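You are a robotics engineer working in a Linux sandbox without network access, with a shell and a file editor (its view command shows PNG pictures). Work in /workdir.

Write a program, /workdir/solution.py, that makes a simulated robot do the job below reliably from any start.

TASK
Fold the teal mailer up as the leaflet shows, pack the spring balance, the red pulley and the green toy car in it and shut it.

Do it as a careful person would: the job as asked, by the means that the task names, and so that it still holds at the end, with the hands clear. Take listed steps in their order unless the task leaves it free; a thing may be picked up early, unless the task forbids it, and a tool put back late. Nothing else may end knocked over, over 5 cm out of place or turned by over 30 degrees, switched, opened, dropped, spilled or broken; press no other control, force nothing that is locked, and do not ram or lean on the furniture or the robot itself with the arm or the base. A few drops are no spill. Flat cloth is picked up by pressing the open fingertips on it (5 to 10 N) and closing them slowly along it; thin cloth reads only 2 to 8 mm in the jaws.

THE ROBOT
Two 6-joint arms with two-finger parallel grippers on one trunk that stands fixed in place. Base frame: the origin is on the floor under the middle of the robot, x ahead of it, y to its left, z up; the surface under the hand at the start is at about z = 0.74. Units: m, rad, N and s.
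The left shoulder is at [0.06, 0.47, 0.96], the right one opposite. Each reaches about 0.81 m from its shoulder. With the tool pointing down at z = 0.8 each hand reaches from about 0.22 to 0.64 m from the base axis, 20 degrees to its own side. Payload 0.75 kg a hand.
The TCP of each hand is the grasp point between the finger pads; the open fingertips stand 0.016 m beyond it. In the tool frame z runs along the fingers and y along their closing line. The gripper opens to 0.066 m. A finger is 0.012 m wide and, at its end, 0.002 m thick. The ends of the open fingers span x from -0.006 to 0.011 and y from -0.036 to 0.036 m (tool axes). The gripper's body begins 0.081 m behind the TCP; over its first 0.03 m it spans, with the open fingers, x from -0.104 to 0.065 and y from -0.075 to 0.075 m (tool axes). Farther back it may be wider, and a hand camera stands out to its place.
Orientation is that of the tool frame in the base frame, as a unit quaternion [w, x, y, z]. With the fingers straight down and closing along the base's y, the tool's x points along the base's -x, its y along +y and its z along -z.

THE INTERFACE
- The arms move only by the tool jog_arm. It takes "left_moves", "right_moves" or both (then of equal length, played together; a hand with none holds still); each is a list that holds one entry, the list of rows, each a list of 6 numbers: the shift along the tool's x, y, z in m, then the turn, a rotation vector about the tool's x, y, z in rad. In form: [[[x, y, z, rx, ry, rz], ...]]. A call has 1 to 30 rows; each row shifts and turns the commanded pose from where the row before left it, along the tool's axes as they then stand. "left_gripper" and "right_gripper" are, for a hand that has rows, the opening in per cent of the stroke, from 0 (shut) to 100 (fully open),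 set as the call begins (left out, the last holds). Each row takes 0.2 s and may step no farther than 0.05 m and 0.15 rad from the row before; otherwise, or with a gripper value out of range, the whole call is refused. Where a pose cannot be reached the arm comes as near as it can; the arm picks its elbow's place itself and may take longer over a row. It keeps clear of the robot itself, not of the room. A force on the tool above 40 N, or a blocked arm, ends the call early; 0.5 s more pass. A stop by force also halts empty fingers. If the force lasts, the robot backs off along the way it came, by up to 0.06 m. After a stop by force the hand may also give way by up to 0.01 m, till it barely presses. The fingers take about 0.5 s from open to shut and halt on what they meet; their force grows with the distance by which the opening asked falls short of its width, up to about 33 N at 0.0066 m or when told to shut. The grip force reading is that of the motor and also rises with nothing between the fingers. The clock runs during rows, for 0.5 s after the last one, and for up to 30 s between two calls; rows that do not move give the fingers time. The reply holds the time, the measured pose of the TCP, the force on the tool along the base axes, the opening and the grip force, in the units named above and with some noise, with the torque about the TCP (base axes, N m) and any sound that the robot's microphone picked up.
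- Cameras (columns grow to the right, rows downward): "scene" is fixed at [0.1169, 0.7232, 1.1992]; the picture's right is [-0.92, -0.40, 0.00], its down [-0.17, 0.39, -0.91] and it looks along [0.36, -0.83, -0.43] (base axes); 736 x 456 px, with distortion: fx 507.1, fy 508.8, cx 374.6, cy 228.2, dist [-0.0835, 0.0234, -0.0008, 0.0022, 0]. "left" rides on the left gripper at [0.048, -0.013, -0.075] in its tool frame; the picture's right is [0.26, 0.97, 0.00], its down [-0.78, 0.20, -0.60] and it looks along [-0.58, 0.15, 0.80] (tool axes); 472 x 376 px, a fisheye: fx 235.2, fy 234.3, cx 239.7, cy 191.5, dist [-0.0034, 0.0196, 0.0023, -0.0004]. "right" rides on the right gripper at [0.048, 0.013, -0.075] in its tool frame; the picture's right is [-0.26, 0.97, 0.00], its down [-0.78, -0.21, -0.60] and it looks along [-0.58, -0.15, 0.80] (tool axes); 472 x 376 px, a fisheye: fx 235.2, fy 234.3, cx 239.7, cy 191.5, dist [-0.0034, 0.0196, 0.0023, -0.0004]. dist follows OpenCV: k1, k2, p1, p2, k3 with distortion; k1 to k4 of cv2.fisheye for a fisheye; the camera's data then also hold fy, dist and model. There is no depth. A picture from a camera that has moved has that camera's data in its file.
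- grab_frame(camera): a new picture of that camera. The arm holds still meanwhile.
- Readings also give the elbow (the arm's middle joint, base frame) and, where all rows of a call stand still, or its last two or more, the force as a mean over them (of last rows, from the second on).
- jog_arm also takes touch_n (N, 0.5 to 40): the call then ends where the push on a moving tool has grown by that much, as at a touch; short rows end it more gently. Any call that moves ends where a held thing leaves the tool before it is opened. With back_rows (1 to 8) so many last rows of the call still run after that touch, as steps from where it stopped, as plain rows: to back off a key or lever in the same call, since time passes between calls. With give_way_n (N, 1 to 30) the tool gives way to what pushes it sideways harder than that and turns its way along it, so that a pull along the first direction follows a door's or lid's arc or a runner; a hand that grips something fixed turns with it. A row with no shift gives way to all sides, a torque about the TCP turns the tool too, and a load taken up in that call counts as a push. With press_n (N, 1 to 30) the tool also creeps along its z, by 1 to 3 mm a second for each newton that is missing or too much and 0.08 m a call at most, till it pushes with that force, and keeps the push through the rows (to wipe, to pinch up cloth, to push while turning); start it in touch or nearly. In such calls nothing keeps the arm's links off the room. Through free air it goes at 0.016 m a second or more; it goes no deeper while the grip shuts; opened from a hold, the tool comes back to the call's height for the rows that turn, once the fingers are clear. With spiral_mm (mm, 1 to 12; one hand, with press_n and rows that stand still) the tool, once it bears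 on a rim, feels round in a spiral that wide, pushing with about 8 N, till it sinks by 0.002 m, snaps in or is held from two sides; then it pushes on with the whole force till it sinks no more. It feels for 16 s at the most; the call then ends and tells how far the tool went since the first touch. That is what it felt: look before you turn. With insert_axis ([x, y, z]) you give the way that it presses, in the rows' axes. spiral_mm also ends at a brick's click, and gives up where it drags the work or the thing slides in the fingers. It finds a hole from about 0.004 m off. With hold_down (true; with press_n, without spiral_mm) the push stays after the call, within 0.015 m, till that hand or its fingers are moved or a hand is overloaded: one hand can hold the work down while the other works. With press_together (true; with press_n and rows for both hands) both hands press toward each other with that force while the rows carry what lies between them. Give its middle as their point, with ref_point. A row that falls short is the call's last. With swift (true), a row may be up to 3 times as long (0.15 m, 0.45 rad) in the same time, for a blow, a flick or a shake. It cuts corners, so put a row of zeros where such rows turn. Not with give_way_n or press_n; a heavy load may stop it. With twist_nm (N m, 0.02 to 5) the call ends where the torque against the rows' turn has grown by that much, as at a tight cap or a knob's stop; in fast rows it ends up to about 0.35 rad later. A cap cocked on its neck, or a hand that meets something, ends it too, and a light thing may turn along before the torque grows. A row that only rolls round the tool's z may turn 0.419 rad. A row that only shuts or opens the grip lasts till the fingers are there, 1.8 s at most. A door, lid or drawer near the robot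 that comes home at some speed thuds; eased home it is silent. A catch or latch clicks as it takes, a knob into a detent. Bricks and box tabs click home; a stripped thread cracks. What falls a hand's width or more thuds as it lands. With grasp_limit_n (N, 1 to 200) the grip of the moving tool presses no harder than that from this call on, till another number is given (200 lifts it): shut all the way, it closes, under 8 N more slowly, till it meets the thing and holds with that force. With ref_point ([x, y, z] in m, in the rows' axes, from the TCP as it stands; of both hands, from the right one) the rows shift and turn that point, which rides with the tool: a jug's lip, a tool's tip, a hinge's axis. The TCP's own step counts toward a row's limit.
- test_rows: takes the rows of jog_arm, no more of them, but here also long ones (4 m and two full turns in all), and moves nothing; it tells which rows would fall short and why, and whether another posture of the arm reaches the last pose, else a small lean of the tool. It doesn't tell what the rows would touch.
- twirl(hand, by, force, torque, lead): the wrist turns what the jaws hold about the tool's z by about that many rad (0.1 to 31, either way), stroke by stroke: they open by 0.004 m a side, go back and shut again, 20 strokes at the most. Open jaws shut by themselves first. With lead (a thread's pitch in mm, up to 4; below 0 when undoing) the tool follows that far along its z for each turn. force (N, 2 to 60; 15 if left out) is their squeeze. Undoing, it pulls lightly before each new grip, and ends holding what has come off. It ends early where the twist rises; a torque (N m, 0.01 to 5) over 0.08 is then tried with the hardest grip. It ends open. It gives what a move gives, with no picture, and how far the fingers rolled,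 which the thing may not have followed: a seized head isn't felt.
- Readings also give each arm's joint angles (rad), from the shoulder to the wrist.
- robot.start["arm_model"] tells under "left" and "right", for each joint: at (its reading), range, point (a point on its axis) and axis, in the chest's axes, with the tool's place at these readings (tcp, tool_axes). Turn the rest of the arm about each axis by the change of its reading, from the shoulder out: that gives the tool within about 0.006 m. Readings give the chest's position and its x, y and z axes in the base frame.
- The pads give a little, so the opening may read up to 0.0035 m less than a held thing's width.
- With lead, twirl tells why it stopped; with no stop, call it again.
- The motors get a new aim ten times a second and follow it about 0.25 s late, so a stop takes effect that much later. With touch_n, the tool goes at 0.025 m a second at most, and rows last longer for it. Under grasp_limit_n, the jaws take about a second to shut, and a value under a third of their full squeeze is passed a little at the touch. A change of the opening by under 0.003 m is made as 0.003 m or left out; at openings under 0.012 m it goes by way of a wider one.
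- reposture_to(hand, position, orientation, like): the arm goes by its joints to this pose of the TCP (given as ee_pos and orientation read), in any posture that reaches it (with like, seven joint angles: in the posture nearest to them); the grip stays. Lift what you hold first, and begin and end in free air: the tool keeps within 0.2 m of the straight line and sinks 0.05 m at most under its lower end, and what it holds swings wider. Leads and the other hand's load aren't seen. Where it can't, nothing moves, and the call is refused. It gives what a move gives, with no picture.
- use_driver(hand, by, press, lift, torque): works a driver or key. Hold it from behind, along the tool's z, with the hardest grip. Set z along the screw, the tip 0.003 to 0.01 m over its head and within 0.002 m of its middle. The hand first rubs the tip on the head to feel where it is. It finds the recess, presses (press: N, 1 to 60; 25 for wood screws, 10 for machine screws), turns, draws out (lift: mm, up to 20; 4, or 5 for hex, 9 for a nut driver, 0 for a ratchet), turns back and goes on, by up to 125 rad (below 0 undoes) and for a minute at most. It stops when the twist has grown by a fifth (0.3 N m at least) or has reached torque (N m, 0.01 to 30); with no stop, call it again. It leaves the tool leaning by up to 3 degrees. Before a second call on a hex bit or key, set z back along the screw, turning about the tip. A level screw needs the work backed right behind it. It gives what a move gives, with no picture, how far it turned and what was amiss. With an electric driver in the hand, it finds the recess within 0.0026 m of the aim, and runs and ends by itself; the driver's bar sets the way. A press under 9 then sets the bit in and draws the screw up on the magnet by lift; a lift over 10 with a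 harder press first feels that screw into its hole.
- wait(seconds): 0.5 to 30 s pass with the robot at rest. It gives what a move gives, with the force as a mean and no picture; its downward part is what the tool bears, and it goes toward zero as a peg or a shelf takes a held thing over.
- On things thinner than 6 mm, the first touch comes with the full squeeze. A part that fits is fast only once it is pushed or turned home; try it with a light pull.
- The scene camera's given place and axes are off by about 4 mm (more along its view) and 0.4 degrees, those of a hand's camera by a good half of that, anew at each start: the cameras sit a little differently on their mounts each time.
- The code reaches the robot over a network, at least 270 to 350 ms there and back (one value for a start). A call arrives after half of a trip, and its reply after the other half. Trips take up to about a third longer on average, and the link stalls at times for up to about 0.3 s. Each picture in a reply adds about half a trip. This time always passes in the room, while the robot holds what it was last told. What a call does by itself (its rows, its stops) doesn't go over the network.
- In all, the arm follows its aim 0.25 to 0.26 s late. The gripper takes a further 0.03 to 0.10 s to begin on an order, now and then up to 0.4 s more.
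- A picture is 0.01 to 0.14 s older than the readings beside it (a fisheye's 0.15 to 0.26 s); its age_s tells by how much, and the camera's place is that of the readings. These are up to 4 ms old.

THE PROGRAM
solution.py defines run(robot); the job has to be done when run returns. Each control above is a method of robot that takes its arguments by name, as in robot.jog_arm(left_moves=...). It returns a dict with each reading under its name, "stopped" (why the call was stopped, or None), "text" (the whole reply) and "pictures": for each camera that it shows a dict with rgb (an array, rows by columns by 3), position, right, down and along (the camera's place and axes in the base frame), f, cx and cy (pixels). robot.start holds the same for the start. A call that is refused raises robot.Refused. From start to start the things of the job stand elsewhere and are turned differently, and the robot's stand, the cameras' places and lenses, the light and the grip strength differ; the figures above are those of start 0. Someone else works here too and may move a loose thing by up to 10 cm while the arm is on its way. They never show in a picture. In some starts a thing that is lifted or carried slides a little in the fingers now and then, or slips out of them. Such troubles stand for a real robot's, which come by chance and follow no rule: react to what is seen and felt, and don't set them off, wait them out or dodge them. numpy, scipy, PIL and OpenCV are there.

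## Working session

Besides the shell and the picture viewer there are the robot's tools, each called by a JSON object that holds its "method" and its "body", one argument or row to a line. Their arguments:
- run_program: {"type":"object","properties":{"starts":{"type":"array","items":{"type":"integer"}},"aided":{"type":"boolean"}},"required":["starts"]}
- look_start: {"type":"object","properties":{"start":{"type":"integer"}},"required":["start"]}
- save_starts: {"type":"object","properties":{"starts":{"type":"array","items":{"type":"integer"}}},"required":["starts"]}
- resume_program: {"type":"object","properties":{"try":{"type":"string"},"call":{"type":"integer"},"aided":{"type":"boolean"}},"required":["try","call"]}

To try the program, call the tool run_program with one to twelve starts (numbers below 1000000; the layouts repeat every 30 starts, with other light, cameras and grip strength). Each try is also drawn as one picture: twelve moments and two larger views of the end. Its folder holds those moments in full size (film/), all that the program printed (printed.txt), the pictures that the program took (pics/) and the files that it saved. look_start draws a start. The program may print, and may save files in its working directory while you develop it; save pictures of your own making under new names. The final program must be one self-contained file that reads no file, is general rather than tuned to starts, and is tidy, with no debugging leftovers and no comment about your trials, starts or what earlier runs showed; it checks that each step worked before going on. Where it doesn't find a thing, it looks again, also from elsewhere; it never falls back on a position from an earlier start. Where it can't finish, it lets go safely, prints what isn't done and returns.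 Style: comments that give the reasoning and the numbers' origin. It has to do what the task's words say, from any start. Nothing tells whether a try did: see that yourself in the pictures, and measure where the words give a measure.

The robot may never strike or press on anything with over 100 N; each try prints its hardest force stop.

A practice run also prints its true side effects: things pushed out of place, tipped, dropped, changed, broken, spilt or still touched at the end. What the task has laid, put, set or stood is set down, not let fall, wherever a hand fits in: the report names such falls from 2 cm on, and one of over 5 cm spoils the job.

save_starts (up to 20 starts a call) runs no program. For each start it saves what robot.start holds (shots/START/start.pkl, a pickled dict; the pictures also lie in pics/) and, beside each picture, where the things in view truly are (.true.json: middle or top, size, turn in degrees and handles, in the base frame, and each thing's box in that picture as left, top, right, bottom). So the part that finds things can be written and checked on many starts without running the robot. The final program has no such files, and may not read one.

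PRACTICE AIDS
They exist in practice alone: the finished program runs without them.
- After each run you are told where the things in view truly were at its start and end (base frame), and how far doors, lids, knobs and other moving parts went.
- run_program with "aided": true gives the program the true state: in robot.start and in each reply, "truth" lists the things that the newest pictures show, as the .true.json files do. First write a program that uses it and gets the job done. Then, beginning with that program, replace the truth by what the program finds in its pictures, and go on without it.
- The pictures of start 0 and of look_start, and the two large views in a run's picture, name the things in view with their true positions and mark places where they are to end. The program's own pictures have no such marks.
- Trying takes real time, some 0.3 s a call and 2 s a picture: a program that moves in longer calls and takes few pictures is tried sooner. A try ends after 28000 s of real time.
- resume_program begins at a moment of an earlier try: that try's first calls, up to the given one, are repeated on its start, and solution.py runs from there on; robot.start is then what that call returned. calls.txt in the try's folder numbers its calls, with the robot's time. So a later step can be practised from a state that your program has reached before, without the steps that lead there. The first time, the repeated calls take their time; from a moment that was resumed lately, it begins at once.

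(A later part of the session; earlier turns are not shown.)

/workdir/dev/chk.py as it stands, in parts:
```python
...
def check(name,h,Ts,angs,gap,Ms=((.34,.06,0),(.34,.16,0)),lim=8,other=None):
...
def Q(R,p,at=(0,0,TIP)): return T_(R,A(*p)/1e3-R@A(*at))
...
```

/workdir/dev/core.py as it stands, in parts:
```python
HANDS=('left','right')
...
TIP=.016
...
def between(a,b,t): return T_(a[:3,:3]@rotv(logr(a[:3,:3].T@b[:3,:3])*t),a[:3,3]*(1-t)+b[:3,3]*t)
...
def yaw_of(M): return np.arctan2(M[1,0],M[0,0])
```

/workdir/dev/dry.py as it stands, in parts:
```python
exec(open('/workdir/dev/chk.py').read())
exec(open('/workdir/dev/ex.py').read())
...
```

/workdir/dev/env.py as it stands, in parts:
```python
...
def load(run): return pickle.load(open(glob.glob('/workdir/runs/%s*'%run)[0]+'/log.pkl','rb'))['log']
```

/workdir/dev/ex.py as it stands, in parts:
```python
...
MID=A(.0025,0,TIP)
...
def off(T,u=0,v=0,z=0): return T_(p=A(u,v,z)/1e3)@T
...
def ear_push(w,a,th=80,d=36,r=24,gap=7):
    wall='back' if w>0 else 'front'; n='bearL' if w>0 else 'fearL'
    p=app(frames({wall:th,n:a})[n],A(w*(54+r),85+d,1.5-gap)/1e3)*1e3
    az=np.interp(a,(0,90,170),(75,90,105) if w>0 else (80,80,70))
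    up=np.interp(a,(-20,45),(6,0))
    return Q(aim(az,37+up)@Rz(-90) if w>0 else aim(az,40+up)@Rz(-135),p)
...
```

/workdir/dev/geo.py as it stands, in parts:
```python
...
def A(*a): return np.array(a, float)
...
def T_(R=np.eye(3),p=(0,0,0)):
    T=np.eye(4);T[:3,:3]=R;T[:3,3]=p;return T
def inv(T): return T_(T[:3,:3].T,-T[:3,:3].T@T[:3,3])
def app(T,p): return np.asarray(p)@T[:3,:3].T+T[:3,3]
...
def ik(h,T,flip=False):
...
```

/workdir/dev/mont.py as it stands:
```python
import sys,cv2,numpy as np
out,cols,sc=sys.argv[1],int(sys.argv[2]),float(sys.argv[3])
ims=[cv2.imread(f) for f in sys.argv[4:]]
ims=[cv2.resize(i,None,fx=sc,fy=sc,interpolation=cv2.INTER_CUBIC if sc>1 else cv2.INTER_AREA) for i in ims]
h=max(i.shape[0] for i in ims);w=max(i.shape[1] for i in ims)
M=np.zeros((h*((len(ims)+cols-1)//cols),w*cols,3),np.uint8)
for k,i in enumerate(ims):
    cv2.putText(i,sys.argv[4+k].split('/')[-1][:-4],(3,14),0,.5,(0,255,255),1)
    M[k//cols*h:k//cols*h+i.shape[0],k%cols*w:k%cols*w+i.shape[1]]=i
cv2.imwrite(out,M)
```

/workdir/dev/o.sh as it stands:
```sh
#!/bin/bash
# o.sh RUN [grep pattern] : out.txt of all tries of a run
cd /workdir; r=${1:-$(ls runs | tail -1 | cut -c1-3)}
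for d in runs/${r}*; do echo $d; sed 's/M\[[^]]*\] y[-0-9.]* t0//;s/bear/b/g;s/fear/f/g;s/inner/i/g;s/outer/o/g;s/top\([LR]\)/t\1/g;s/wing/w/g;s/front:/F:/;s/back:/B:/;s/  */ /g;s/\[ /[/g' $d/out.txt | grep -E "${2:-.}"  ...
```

```bash
cd /workdir; W=170 dev/o.sh 059_start9 . | awk '$1>=336 && $1<=364'; W=170 dev/o.sh 059_start18 . | awk '$1>=470 && $1<=515' | grep -v 'top r\|raise r'; W=170 dev/o.sh 059_start14 'work|OBS|hold|setback|touch' | cut -c1-150 | sed -n '1p;14,60p'; W=100 dev/o.sh 059_start26 'work'; cat dev/chk.py dev/env.py; ls runs/059_start26 runs/059_start26/film
```

```text
336 OBS raise oR 695/739 moved -0 -0 -0.0 oR:44/43 tR:38/-99 iR:22/-99
338 drag l at[-25.9 -36.4 2.9] e[2.1 -1.7 0.3] F[-2 6 7] g0.0 B:79 bL:89 bR:86 fL:86 fR:85 F:82 oR:44 tR:41
348 OBS drag 1276/1319 moved 3 4 1.6 iR:20/14
348 == state raisedR
358 touch left 0.0 2 7
359 hold l at[-16.4 15.2 2.7] e[0.6 0.2 -0.3] F[2 -4 5] g0.0 B:78 bL:89 bR:86 fL:86 fR:85 F:80 oR:44
361 OBS held 721/758 moved -0 1 0.0
364 ell r at[-9.2 -137.4 80.9] e[-0.2 0.3 0.2] F[-2 -3 1] g55.8 B:78 bL:89 bR:86 fL:86 fR:85 F:80 iR:14 oR:52 tR:43
470 down r at[-9.1 -192.3 19.6] e[-0.1 1. -0.2] F[2 4 -4] g55.9 B:81 bL:86 bR:89 fL:91 fR:79 F:83 tR:6
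471 under r at[-3.4 -154.8 24.7] e[5.6 -4.2 -2.3] F[-1 -5 3] g56.2 B:81 bL:86 bR:89 fL:91 fR:79 F:83 iR:6 oR:6 tR:14
482 dwelt r at[-5.4 -38.6 78.8] e[3.6 3. 8.9] F[2 3 9] g55.1 B:81 bL:86 bR:109 fL:91 fR:108 F:80 iR:15 oR:93 tR:77
483 back r at[-7.1 -112.4 75.4] e[1.9 -0.8 -1.5] F[3 7 -3] g55.9 B:81 bL:86 bR:89 fL:91 fR:79 F:80 oR:53 tR:44
484 off r at[-7.7 -136.2 76.4] e[1.3 0.4 -0.5] F[3 6 -3] g55.9 B:81 bL:86 bR:89 fL:91 fR:79 F:80 oR:48 tR:42
487 OBS raise oR 641/703 moved 0 0 -0.2 oR:48/48 tR:33/42 iR:25/-99
489 drag l at[-4.8 -80.6 3.6] e[1.8 -1.4 0.3] F[-2 4 6] g0.0 B:77 bL:86 bR:89 fL:91 fR:79 F:80 oR:48 tR:42
499 OBS drag 1203/1231 moved 3 13 2.7 tR:28/42 iR:20/1
499 == state raisedR
509 touch left 0.6 2 12
510 hold l at[-17.5 15.5 3.3] e[-0.5 0.5 -0.3] F[4 -3 4] g0.0 B:77 bL:86 bR:89 fL:91 fR:79 F:78 oR:48
513 OBS held 684/716 moved -0 3 -0.2
runs/059_start14
127 OBS lift fL 748/762 moved -1 -1 0.5 fL:15/-99
153 OBS front 1321/1337 moved 6 0 -1.7 F:83/-99 fL:-8/-7
160 touch right 4.8 2 2
161 hold r at[-18.2 -42.3 2.1] e[-1.2 -4.9 -5.7] F[3 7 5] g0.0 B:81 fL:-7 F:83
163 OBS held 776/805 moved -1 -3 0.3
165 setback fL stopped in row 3 (left hand): the force on the tool passed its limit at 44 N (the readings are from after the stop); the commanded pose
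179 OBS fL 1302/1334 moved 1 -2 -0.2 F:80/-99 fL:-7/-7
186 touch right 7.6 2 2
187 hold r at[-20.4 -41.9 2.4] e[-3.4 -6.6 -8.3] F[2 5 1] g0.0 B:81 fL:-7 F:80
189 OBS held 786/818 moved -0 -1 0.3
204 OBS fL 851/910 moved 20 -44 -28.8 F:82/82 fL:-7/-7
219 OBS fL 789/854 moved 6 -50 -16.8 ERR 1.5 -1.8 0.1 F:82/82 fL:18/18
Error work:832 < ears:845 < stages:953 < main:965 < run:929 <run_path>.Stuck: fL
runs/059_start26
18 work [345. 70.] misfit [0.3 0.3 1. 0.2 0.5 0.4 0.3 0.6 0.9]
Error work:832 < ears:845 < stages:953 < main:965 < run:929 <run_path>.Stuck: bR
exec(open('/workdir/dev/env.py').read())
from scipy.spatial import cKDTree
def hexa(c0,c1,step=3.):
    """surface points between two quads"""
    c0,c1=np.array(c0,float),np.array(c1,float); out=[]
    n=int(np.linalg.norm(c1-c0,axis=1).max()/step)+2
    for k,t in enumerate(np.linspace(0,1,n)):
        q=c0*(1-t)+c1*t
        for i in range(4):
            m=int(np.linalg.norm(q[i]-q[i-1])/step)+2; out.append(np.linspace(q[i-1],q[i],m))
        if k in(0,n-1):
            m=int(np.linalg.norm(q[1]-q[0])/step)+2; mm=int(np.linalg.norm(q[3]-q[0])/step)+2
            for s in np.linspace(0,1,m): out.append(np.linspace(q[0]*(1-s)+q[1]*s,q[3]*(1-s)+q[2]*s,mm))
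    return np.vstack(out)
def quad(x0,x1,y0,y1,d): return [(x0,y0,16-d),(x1,y0,16-d),(x1,y1,16-d),(x0,y1,16-d)]
def gripper(gap):
    G={}
    for s,n in((1,'+'),(-1,'-')):
        q=lambda x0,x1,y0,y1,d:quad(x0,x1,s*(y0+gap/2),s*(y1+gap/2),d)
        G['tip'+n]=hexa(q(-3,8,0,2,0),q(-7,12,1,7,12),2)
        G['fing'+n]=np.vstack([hexa(q(-7,12,1,7,12),q(-24,27,5,25,60)),hexa(q(-24,27,5,25,60),q(-24,24,6,26,75)),hexa(q(-20,20,6,26,75),q(-20,20,6,26,92))])
    G['rail']=hexa(quad(-22,22,-76,76,92),quad(-22,22,-76,76,122),4)
    G['fish']=hexa(quad(22,65,-25,25,91),quad(22,65,-25,25,111),4)
    G['cam']=np.vstack([hexa([(-100,-22,-96),(-60,-22,-114),(-60,22,-114),(-100,22,-96)],[(-114,-22,-130),(-72,-22,-146),(-72,22,-146),(-114,22,-130)],4),hexa(quad(-70,-20,-15,15,135),quad(-70,-20,-15,15,155),4)])
    G['wrist']=hexa(quad(-36,30,-22,22,100),quad(-35,35,-35,35,235),5)
    return {k:v/1e3 for k,v in G.items()}
def poly_dist(poly,q):
    a=np.asarray(poly,float); b=np.roll(a,-1,0); e=b-a; w=q[:,None]-a; t=np.clip((w*e).sum(2)/((e*e).sum(1)+1e-9),0,1)
    d=np.linalg.norm(w-t[...,None]*e,axis=2).min(1); return np.where(inside(poly,q),0,d)
def check(name,h,Ts,angs,gap,Ms=((.34,.06,0),(.34,.16,0)),lim=8,other=None):
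    G=gripper(gap); res={}
    if isinstance(angs,dict): angs=[angs]*len(Ts)
    def add(k,d,i):
        if d<lim and(k not in res or d<res[k][0]): res[k]=(d,i)
    if other is not None: O=cKDTree(np.vstack([app(other[0],p) for p in gripper(other[1]).values()]))
    for i,(T,ang) in enumerate(zip(Ts,angs)):
        F=frames(ang)
        for gn,p in G.items():
            W=app(T,p); add((gn,'table'),W[:,2].min()*1e3,i)
            if other is not None: add((gn,'other'),O.query(W)[0].min()*1e3-10,i)
            B=app(T_(Rz(Ms[0][2]),(Ms[0][0],Ms[0][1],.74)),W); add((gn,'shelf'),np.maximum(B[:,0]-.175,B[:,2]-.835).min()*1e3,i)
            for n in PANELS:
                q=app(inv(F[n]),W)*1e3; dz=np.maximum(abs(q[:,2]-1.5)-1.5,0); k=dz<lim
                if k.any(): add((gn,n),np.hypot(poly_dist(PANELS[n][3],q[k,:2]),dz[k]).min(),i)
    res={k:v for k,v in res.items() if v[0]<14}
    out=name+': '+' '.join('%s/%s %.0f@%d'%(*k,*v) for k,v in res.items())
    for m in Ms:
        qs=[ik(h,T_(Rz(m[2]),(m[0],m[1],.74))@T) for T in Ts]
        if any(q is None for q in qs): out+='\n   y%.2f unreachable'%m[1]; continue
        qs=np.array(qs); mg=np.minimum(qs-QLO,QHI-qs).min(0)
        out+='\n   y%.2f elbow %.2f..%.2f q3 %.1f..%.1f q4 %.2f..%.2f roll %.1f..%.1f%s'%(m[1],qs[:,2].min(),qs[:,2].max(),qs[:,3].min(),qs[:,3].max(),qs[:,4].min(),qs[:,4].max(),qs[:,5].min(),qs[:,5].max(),' LIMIT' if mg.min()<.08 else '')
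    print(out)
def Q(R,p,at=(0,0,TIP)): return T_(R,A(*p)/1e3-R@A(*at))
def cs(a): return np.cos(np.radians(a)),np.sin(np.radians(a))
import sys,os,glob
for f in open('/workdir/dev/parts.txt').read().split(): exec(open('/workdir/dev/'+f).read())
np.set_printoptions(suppress=True,linewidth=200,precision=3)
def plots(series,out='/workdir/dev/z.png',cols=3,w=500,h=300):
    ims=[]
    for title,sets in series:
        im=np.full((h,w,3),255,np.uint8); X=np.concatenate([np.asarray(s[0],float) for s in sets]); Y=np.concatenate([np.asarray(s[1],float) for s in sets])
        x0,x1,y0,y1=X.min(),X.max()+1e-9,Y.min(),Y.max()+1e-9
        f=lambda x,y:(int(45+(x-x0)/(x1-x0)*(w-55)),int(h-20-(y-y0)/(y1-y0)*(h-40)))
        for t in np.linspace(0,1,5):
            y=y0+t*(y1-y0); cv2.line(im,f(x0,y),f(x1,y),(220,220,220)); cv2.putText(im,'%.3g'%y,(0,f(x0,y)[1]+4),0,.4,(0,0,0))
            x=x0+t*(x1-x0); cv2.putText(im,'%.3g'%x,(f(x,y0)[0]-20,h-4),0,.4,(0,0,0))
        for k,s in enumerate(sets):
            col=[(0,0,255),(255,0,0),(0,160,0),(0,0,0),(255,0,255),(0,160,220)][k%6]
            for x,y in zip(s[0],s[1]): cv2.circle(im,f(x,y),2,col,-1)
        cv2.putText(im,title,(50,14),0,.5,(0,0,0)); ims.append(im)
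    while len(ims)%cols: ims.append(np.full((h,w,3),255,np.uint8))
    cv2.imwrite(out,np.vstack([np.hstack(ims[i:i+cols]) for i in range(0,len(ims),cols)]))
def axes(h,q):
    s=SIGN[h]; T,e,w=fk(h,q,True); R=rotv([0,0,s*q[0]]); y=R[:,1]; f=unit(w-e)
    return np.array([[0,0,s],y,y,s*f,rotv(s*f*q[3])@y,s*T[:3,2]]),np.array([shoulder(h),shoulder(h),e,w,w,w]),T,e,w
def levers(h,q):
    ax,pt,T,e,w=axes(h,q); g=A(0,0,-1)
    pts=[(e,1),(w,2),(w+T[:3,2]*.1,5)]
    return np.array([[np.dot(np.cross(p-pt[j],g),ax[j]) if j<=m else 0 for p,m in pts]+[np.dot(np.cross(T[:3,0],g),ax[j])] for j in range(6)])
def true_M(truth):
    T={t['name']:t for t in truth}; m=T['teal mailer']; a=[];b=[]
    flat={'front wall':(-83.5,0),'back wall':(83.5,0),'left outer wall':(0,117.8),'right outer wall':(0,-117.8),'lid':(165.4,0),'left inner wall':(0,183.1),'right inner wall':(0,-183.1),'left front ear':(-82.1,108.7),'right front ear':(-82.1,-108.7),'left back ear':(82.1,108.7),'right back ear':(82.1,-108.7),'left wall top':(0,150.7),'right wall top':(0,-150.7)}
    for n,p in flat.items():
        if 'teal mailer '+n in T: a.append(A(*p)/1e3); b.append(T['teal mailer '+n]['centre'][:2])
    a=np.array(a+[(0,0)]);b=np.array(b+[m['centre'][:2]]); ca,cb=a.mean(0),b.mean(0); u,v=a-ca,b-cb
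    yaw=np.arctan2((u[:,0]*v[:,1]-u[:,1]*v[:,0]).sum(),(u*v).sum()); R=rotv([0,0,yaw])
    return T_(R,[*(cb-R[:2,:2]@ca),.74])
def load(run): return pickle.load(open(glob.glob('/workdir/runs/%s*'%run)[0]+'/log.pkl','rb'))['log']
runs/059_start26:
calls.txt
film
film.png
log.pkl
out.txt
pics
printed.txt
solution.py

runs/059_start26/film:
00_0s.png
01_34s.png
02_85s.png
03_119s.png
04_162s.png
05_219s.png
06_345s.png
07_454s.png
08_564s.png
09_646s.png
10_717s.png
11_765s.png
```

```bash
cd /workdir; cat > dev/jq.py <<'E'
exec(open('/workdir/dev/env.py').read())
run,a,b=sys.argv[1],int(sys.argv[2]),int(sys.argv[3]); hs=sys.argv[4:] or HANDS
for r in load(run):
    if 'arms' in r and a<=r['n']<=b:
        for h in hs:
            if h not in r['hands']: continue
            x=r['arms'][h]; Mi=inv(r['M']); qc=ik(h,x['cmd']); qg=ik(h,x['goal'])
            print(r['n'],r['tag'],h[0],'%.0fs'%r['clock'],'p',np.round(app(Mi@x['true'],(0,0,TIP))*1e3),'q',np.round(x['q'],2),'cmd-q',np.round((qc-x['q'])*1e3) if qc is not None else None,'F',np.round(x['force']))
E
python3 dev/jq.py 059_start26 262 273 left; python3 dev/jq.py 059_start14 155 167;  W=100 dev/o.sh 059_start14 ' work'; grep -n "^16[0-9]" runs/059_start14/calls.txt | cut -c1-200 | head
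```

```text
262 _ l 533s p [ 77. 155.  74.] q [ 0.27  0.57  1.82  1.02  1.07 -0.65] cmd-q [-1.  5. -2.  4. -8.  4.] F [ 0. -1.  2.]
263 _ l 534s p [ 93. 123.  40.] q [ 0.34  0.69  1.75  1.11  0.98 -0.68] cmd-q [40. 20. -9. -4. -3. -4.] F [ 0.  8. 10.]
264 _settle l 535s p [ 93. 124.  39.] q [ 0.33  0.69  1.75  1.11  0.99 -0.68] cmd-q [ 46.  19.  11. -21.   1.  -1.] F [ 7.  3. 11.]
265 _settle l 536s p [ 93. 124.  38.] q [ 0.33  0.7   1.75  1.11  0.99 -0.68] cmd-q [ 50.  22.  14. -22.  -5.  -2.] F [ 9.  1. 12.]
266 ear90 l 540s p [15. 90. 25.] q [ 0.48  0.61  2.13  1.69  0.82 -1.04] cmd-q [  9. -14.  -5.   6.  -3.   4.] F [ 2. -0. -3.]
267 ear140 l 542s p [19. 61. 11.] q [ 0.6   0.65  2.13  1.99  0.72 -1.11] cmd-q [  6.  10. -16.  20.  -3.  -9.] F [-2.  3.  2.]
268 ear150 l 543s p [24. 56. 10.] q [ 0.61  0.65  2.12  2.06  0.71 -1.13] cmd-q [  5.   8. -19.  -1.  -6.   7.] F [-3.  1.  3.]
270 dwelt l 565s p [29. 57. 15.] q [ 0.6   0.64  2.12  2.04  0.71 -1.12] cmd-q [ -6. -18. -13.   4.   2.   2.] F [-0. -1. -1.]
271 _ l 568s p [ 24. 102.  29.] q [ 0.43  0.61  2.1   1.58  0.85 -1.  ] cmd-q [ -1. -14. -13.  -1.   4.   2.] F [-2.  0. -3.]
272 earback l 569s p [ 23. 162.  76.] q [ 0.26  0.43  2.2   1.38  0.94 -0.9 ] cmd-q [  1. -17.   0.  -8.   1.  10.] F [ 3. -0. -4.]
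155 _ r 344s p [-17. -33.  93.] q [1.11 0.78 1.17 0.22 0.66 2.71] cmd-q [  1. -13.   7.   0. -10.   3.] F [-0. -1.  2.]
156 _ r 345s p [-16. -32.  17.] q [1.12 0.92 1.18 0.26 0.51 2.65] cmd-q [ -1. -13.  -2.  17. -10. -24.] F [-3. -5.  2.]
157 _settle r 346s p [-15. -31.  16.] q [1.12 0.92 1.19 0.27 0.5  2.64] cmd-q [ -4. -15.  10.  10.  -4. -15.] F [ 1. -0.  2.]
158 _settle r 348s p [-18. -34.  13.] q [1.11 0.92 1.19 0.28 0.51 2.63] cmd-q [ -4. -43.   6.   5.  -4.  -8.] F [ 4.  7. -4.]
159 _ r 349s p [-16. -36.   9.] q [1.11 0.93 1.2  0.28 0.5  2.63] cmd-q [ -2. -11.   3.  11. -11. -11.] F [-1. -4.  2.]
160 _ r 350s p [-15. -33.  10.] q [1.11 0.93 1.19 0.29 0.49 2.62] cmd-q [  2. -11.  -9.   5.  -8.  -7.] F [-3. -6.  2.]
161 hold r 351s p [-18. -39.   4.] q [1.11 0.93 1.2  0.28 0.5  2.63] cmd-q [  1. -12.  19.  -4.   6.   1.] F [3. 7. 5.]
164 _ l 358s p [-74. 157.  77.] q [ 0.03  0.19  2.52  1.16  0.96 -0.2 ] cmd-q [ -2.   5.   8.  17.  -5. -12.] F [0. 1. 1.]
166 _ l 362s p [-73. 126.  41.] q [ 0.16  0.34  2.5   1.37  0.86 -0.35] cmd-q [-1. -5. -0.  3.  1. -9.] F [ 1.  0. -3.]
167 retreat l 364s p [-67. 158.  83.] q [ 0.03  0.17  2.5   1.14  0.97 -0.18] cmd-q [-1. -7. -7.  5. -2. -5.] F [ 0.  0. -2.]
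runs/059_start14
18 work [345. 149.4] misfit [0.4 0.4 0.3 0.5 0.9 0.4 1. 0.6 0.4]
Error work:832 < ears:845 < stages:953 < main:965 < run:929 <run_path>.Stuck: fL
160:160 349.8 s jog_arm
161:161 351.4 s jog_arm
162:162 351.7 s grab_frame
163:163 352.2 s grab_frame
164:164 358.4 s jog_arm
165:165 360.1 s jog_arm
166:166 361.5 s jog_arm
167:167 363.5 s jog_arm
168:168 364.8 s jog_arm
169:169 366.1 s jog_arm
```

```bash
cd /workdir; python3 dev/mont.py dev/z.png 2 1 runs/059_start26/film/09_646s.png runs/059_start14/film/09*.png; ls runs/059_start14/film; python3 -c "
from PIL import Image; print(Image.open('/workdir/dev/z.png').size)"
```

```text
00_0s.png
01_22s.png
02_46s.png
03_83s.png
04_106s.png
05_124s.png
06_151s.png
07_212s.png
08_250s.png
09_352s.png
10_441s.png
11_504s.png
(1280, 400)
```

```bash
cd /workdir; cat > /tmp/c1.py <<'E'
exec(open('/workdir/dev/chk.py').read().replace("def Q(R,p,at=(0,0,TIP)): return T_(R,A(*p)/1e3-R@A(*at))",""))
L=load('059_start14')
for r in L:
    if 'arms' in r and r['n'] in(164,165,166): 
        x=r['arms']['left']; M=r['M']; print(r['n'],r['tag'],M[:2,3],np.degrees(yaw_of(M)))
M=[r for r in L if r['n']==164][0]['M']; x=[r for r in L if r['n']==164][0]['arms']['left']
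E=lambda w,a,th=84:ear_push(w,a,th,r=np.interp(a,(20,70,130),(33,25,13)))
Ts=[between(inv(M)@x['goal'],E(-1,-20),t) for t in np.linspace(0,1,6)]
print([np.round(app(T,MID)*1e3) for T in Ts])
check('front','left',Ts,dict(front=81,back=81,fearL=-7,bearL=-6),0,Ms=((*M[:2,3],np.degrees(yaw_of(M))),),lim=14)
for b in(76,79,84):
  check('back%d'%b,'left',[off(E(1,-20),0,40*t,45*t) for t in(1,.5,.25,0)]+[E(1,a) for a in range(-10,150,20)],dict(front=81,back=b,fearL=90,bearL=-6),0,Ms=((.345,.07,0),),lim=14)
E
python3 /tmp/c1.py; sed -n 1,200p runs/059_start14/printed.txt | head -20; ls runs/059_start14/pics | sed -n '28,60p' | tr '\n' ' '
```

```text
164 _ [0.345 0.144] -1.0590090095703988
166 _ [0.345 0.144] -1.0590090095703988
[array([-76., 156.,  77.]), array([-76., 148.,  68.]), array([-76., 140.,  59.]), array([-76., 132.,  50.]), array([-76., 124.,  41.]), array([-76., 116.,  32.])]
front: tip+/fearL 1@5 tip-/fearL 0@4 fing+/fearL 0@5 fing-/fearL 0@5
   y0.14 elbow 2.48..2.51 q3 1.1..1.3 q4 0.79..0.90 roll -0.4..-0.2
back76: tip+/bearL 0@3 fing+/bearL 0@3 tip-/bearL 0@3 fing-/bearL 0@3 rail/wingL 11@3 rail/innerL 9@11 tip+/base 13@11 rail/table 12@11
   y0.07 elbow 1.77..2.16 q3 1.0..1.9 q4 0.75..1.07 roll -1.1..-0.7
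back79: tip+/bearL 0@4 fing+/bearL 0@4 tip-/bearL 0@3 fing-/bearL 0@3 rail/wingL 11@3 rail/innerL 9@11 tip+/base 13@11 rail/table 12@11
   y0.07 elbow 1.77..2.16 q3 1.0..1.9 q4 0.75..1.07 roll -1.1..-0.7
back84: tip+/bearL 0@4 fing+/bearL 0@4 tip-/bearL 0@4 fing-/bearL 0@4 rail/wingL 12@3 rail/innerL 9@11 tip+/base 13@11 rail/table 12@11
   y0.07 elbow 1.77..2.16 q3 1.0..1.9 q4 0.75..1.07 roll -1.1..-0.7
Error work:832 < ears:845 < stages:953 < main:965 < run:929 <run_path>.Stuck: fearL
034_left.png 037_left.json 037_left.png 041_right.json 041_right.png 043_right.json 043_right.png 046_right.json 046_right.png 048_right.json 048_right.png 051_right.json 051_right.png 082_left.json 082_left.png 083_right.json 083_right.png 084_scene.json 084_scene.png 096_left.json 096_left.png 097_scene.json 097_scene.png 115_left.json 115_left.png 116_scene.json 116_scene.png 140_left.json 140_left.png 141_scene.json 141_scene.png 155_left.json 155_left.png 
```

```bash
cd /workdir; cat dev/fake.py; cat dev/tt.py
```

```text
import sys,glob
src=''.join(open('/workdir/dev/'+f).read() for f in open('/workdir/dev/parts.txt').read().split()+['dbg.py']); exec(src)
class Fake:
    class Refused(Exception): pass
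    def __init__(s): s.T={h:T_(DOWN,(.35,-SIGN[h]*.3,1.)) for h in HANDS}; s.gap={h:.066 for h in HANDS}; s.t=0; s.start=s.reply()
    def reply(s):
        r=dict(clock=s.t,stopped=None,text='heard: click')
        for h in HANDS: r.update({h+'_ee_pos':s.T[h][:3,3],h+'_orientation':R2q(s.T[h][:3,:3]),h+'_joint angles':[1]*7,h+'_finger_gap':s.gap[h],h+'_force':[0,0,0]})
        return r
    def jog_arm(s,**kw):
        for h in HANDS:
            for row in kw.get(h+'_moves',[[]])[0]:
                s.T[h]=s.T[h]@T_(rotv(row[3:]),row[:3]); q=ik(h,s.T[h]); s.t+=.2
                if q is None or (q<QLO).any() or (q>QHI).any(): OUT.append('LIMIT %s %s'%(h,q))
            if h+'_gripper' in kw: s.gap[h]=max(kw[h+'_gripper']*.00066,GAP[0])
        s.t+=.9; return s.reply()
    def wait(s,seconds): s.t+=seconds; return s.reply()
GAP=[.002]
def observe(g,tag='',**expect):
    for h in HANDS:
        if not(g.held and g.held[0]==h): to_look(Hand(g,h))
    g.ang.update(expect); g.say('OBS',tag,round(g.r.t))
Hand.touch=lambda s,T,above=0:(s.go(T),0)[1]
Rig.look=lambda s,*a:None
Rig.cam_pose=lambda s,c:None
y=float(sys.argv[1]); g=Rig(Fake()); g.M=T_(Rz(float(sys.argv[2])),(float(sys.argv[3]) if len(sys.argv)>3 else .345,y,.74)); g.board=T_(Rz(37),(.4,min(y-.36,-.2),.762))
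def find_good(c,C,name,foot): return 0,g.board@T_(Rz(90),(dict(zip(GOODS,(.07,-.07,0)))[name],0,0))
t=time.time()
try: stages(g,1,99)
except Exception: traceback.print_exc()
last=''
for o in OUT:
    if 'OBS' in o: last=o
    elif any(k in o for k in('tight','LIMIT','setback')): print(last,'|',o[:80]); last=last
print(g.n,g.r.t,time.time()-t)
exec(open('/workdir/dev/env.py').read())
exec(open('/workdir/dev/track.py').read())
def obs_of(run):
    L=load(run); out=[]; ang={}
    for i,r in enumerate(L):
        if 'obs' in r:
            pics=L[i-r['obs']:i]; out.append((r,pics))
    return out
def show(views,M,ang,sc=2):
    ims=[]
    for v in views:
        im=cv2.resize(v.c['rgb'][...,::-1].copy(),None,fx=sc,fy=sc,interpolation=cv2.INTER_CUBIC); who,P,p,n,w=v.edges(M,frames(ang))
        if len(p):
          o,g,dark=v.search(p,n,w,2)
          for q,ww,gg,dd in zip(p,w,g,dark): cv2.circle(im,tuple(int(x) for x in((q+.5)*sc-.5)*16),16,(255,0,0) if dd else (0,0,255) if gg<.1 else(0,255,255) if ww else(0,255,0),-1,cv2.LINE_AA,4)
        c=np.clip(p.mean(0)*sc,300,np.array(im.shape[1::-1])-300).astype(int) if len(p) else(300,300); ims.append(im[c[1]-300:c[1]+300,c[0]-300:c[0]+300])
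    while len(ims)<3: ims.append(ims[0]*0)
    return np.hstack(ims)
if __name__=='__main__':
  ims=[]
  for run in sys.argv[1].split(','):
    O=obs_of(run); before=None
    for r,pics in O:
        if before is None: before={} if r['tag']=='held' else dict(r['ang0'],outerR=0,topR=0,innerR=0)
        views=[View(p['pic'],p['T']) for p in pics if p['pic']['name']=='scene' or p['pic']['gap']>.05]
        expect={k:v for k,v in r['ang0'].items() if v==int(v) and isinstance(v,int)}; expect={k:v for k,v in expect.items() if abs(v-before.get(k,0))>2}
        t=time.time(); M,ang,good,n=fit_box(views,r['M0'],before,expect); d=log6(inv(r['Mt'])@M)
        print('%-10s %-8s %d %.1fs %d/%d dM %5.1f %5.1f %5.1f'%(run,r['tag'],len(views),time.time()-t,good,n,d[3]*1e3,d[4]*1e3,np.degrees(d[2])),' '.join('%s %.0f/%.0f'%(k,ang[k],v) for k,v in r['angt'].items() if k in ang and(abs(ang[k]-v)>2.5 or k in expect)))
        before=ang
        if len(sys.argv)>2 and r['tag'] in sys.argv[2].split(','): ims.append(show(views,M,ang))
  if ims: cv2.imwrite('/workdir/dev/z.png',np.vstack(ims))
```

```bash
cd /workdir; sed -i '/^def Q(R,p,at=(0,0,TIP))/d;/^def cs(a)/d' dev/chk.py; cat > /tmp/c1.py <<'E'
exec(open('/workdir/dev/chk.py').read())
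E=lambda w,a,th=84:ear_push(w,a,th,r=np.interp(a,(20,70,130),(33,25,13)))
for w in(-1,1):
 for a0,du,dv,dz in((-20,12,45,20),(-35,0,40,45),(-35,0,45,15),(-45,0,45,20)):
  for wall,ear in((78,-10),(84,-4)):
    T=off(E(w,a0),w*(du),0,0)
    check('w%d a%d du%d %d/%d'%(w,a0,du,wall,ear),'left',[off(T,0,dv*t,dz*t) for t in(1,.75,.5,.25,0)],dict(front=wall,back=wall,fearL=ear,bearL=ear),0,Ms=((.34,.15,0),),lim=14)
E
python3 /tmp/c1.py | grep -v '^   '
```

```text
w-1 a-20 du12 78/-10: tip-/fearL 4@4 tip+/fearL 9@4 fing+/fearL 6@4 fing-/fearL 0@4
w-1 a-20 du12 84/-4: tip-/fearL 13@3 fing-/fearL 6@4 fing+/fearL 14@4
w-1 a-35 du0 78/-10: tip+/fearL 5@3 tip-/fearL 1@4 fing+/fearL 0@4 fing-/fearL 0@4
w-1 a-35 du0 84/-4: tip+/fearL 13@3 fing+/fearL 8@4 tip-/fearL 9@4 fing-/fearL 1@4
w-1 a-35 du0 78/-10: tip-/fearL 0@3 tip+/fearL 3@3 fing+/fearL 0@4 fing-/fearL 0@4
w-1 a-35 du0 84/-4: tip-/fearL 8@3 fing-/fearL 1@4 tip+/fearL 12@3 fing+/fearL 8@4
w-1 a-45 du0 78/-10: tip-/fearL 3@3 tip+/fearL 8@3 fing+/fearL 3@4 fing-/fearL 0@4
w-1 a-45 du0 84/-4: tip-/fearL 12@3 fing-/fearL 2@4 fing+/fearL 10@4
w1 a-20 du12 78/-10: tip+/bearL 10@4 tip-/bearL 8@4 fing+/bearL 9@4 fing-/bearL 8@4 rail/wingL 13@4
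w1 a-20 du12 84/-4: 
w1 a-35 du0 78/-10: tip+/bearL 6@3 tip-/bearL 5@4 fing+/bearL 5@4 fing-/bearL 4@4 rail/wingL 8@4
w1 a-35 du0 84/-4: fing+/bearL 13@4 tip-/bearL 13@4 fing-/bearL 12@4 rail/wingL 9@4
w1 a-35 du0 78/-10: tip-/bearL 5@3 tip+/bearL 5@3 fing+/bearL 5@4 fing-/bearL 4@4 rail/wingL 8@4
w1 a-35 du0 84/-4: tip+/bearL 14@3 fing+/bearL 13@4 tip-/bearL 13@3 fing-/bearL 12@4 rail/wingL 9@4
w1 a-45 du0 78/-10: tip+/bearL 9@3 tip-/bearL 8@3 fing+/bearL 8@4 fing-/bearL 7@4 rail/wingL 4@4
w1 a-45 du0 84/-4: rail/wingL 6@4
```

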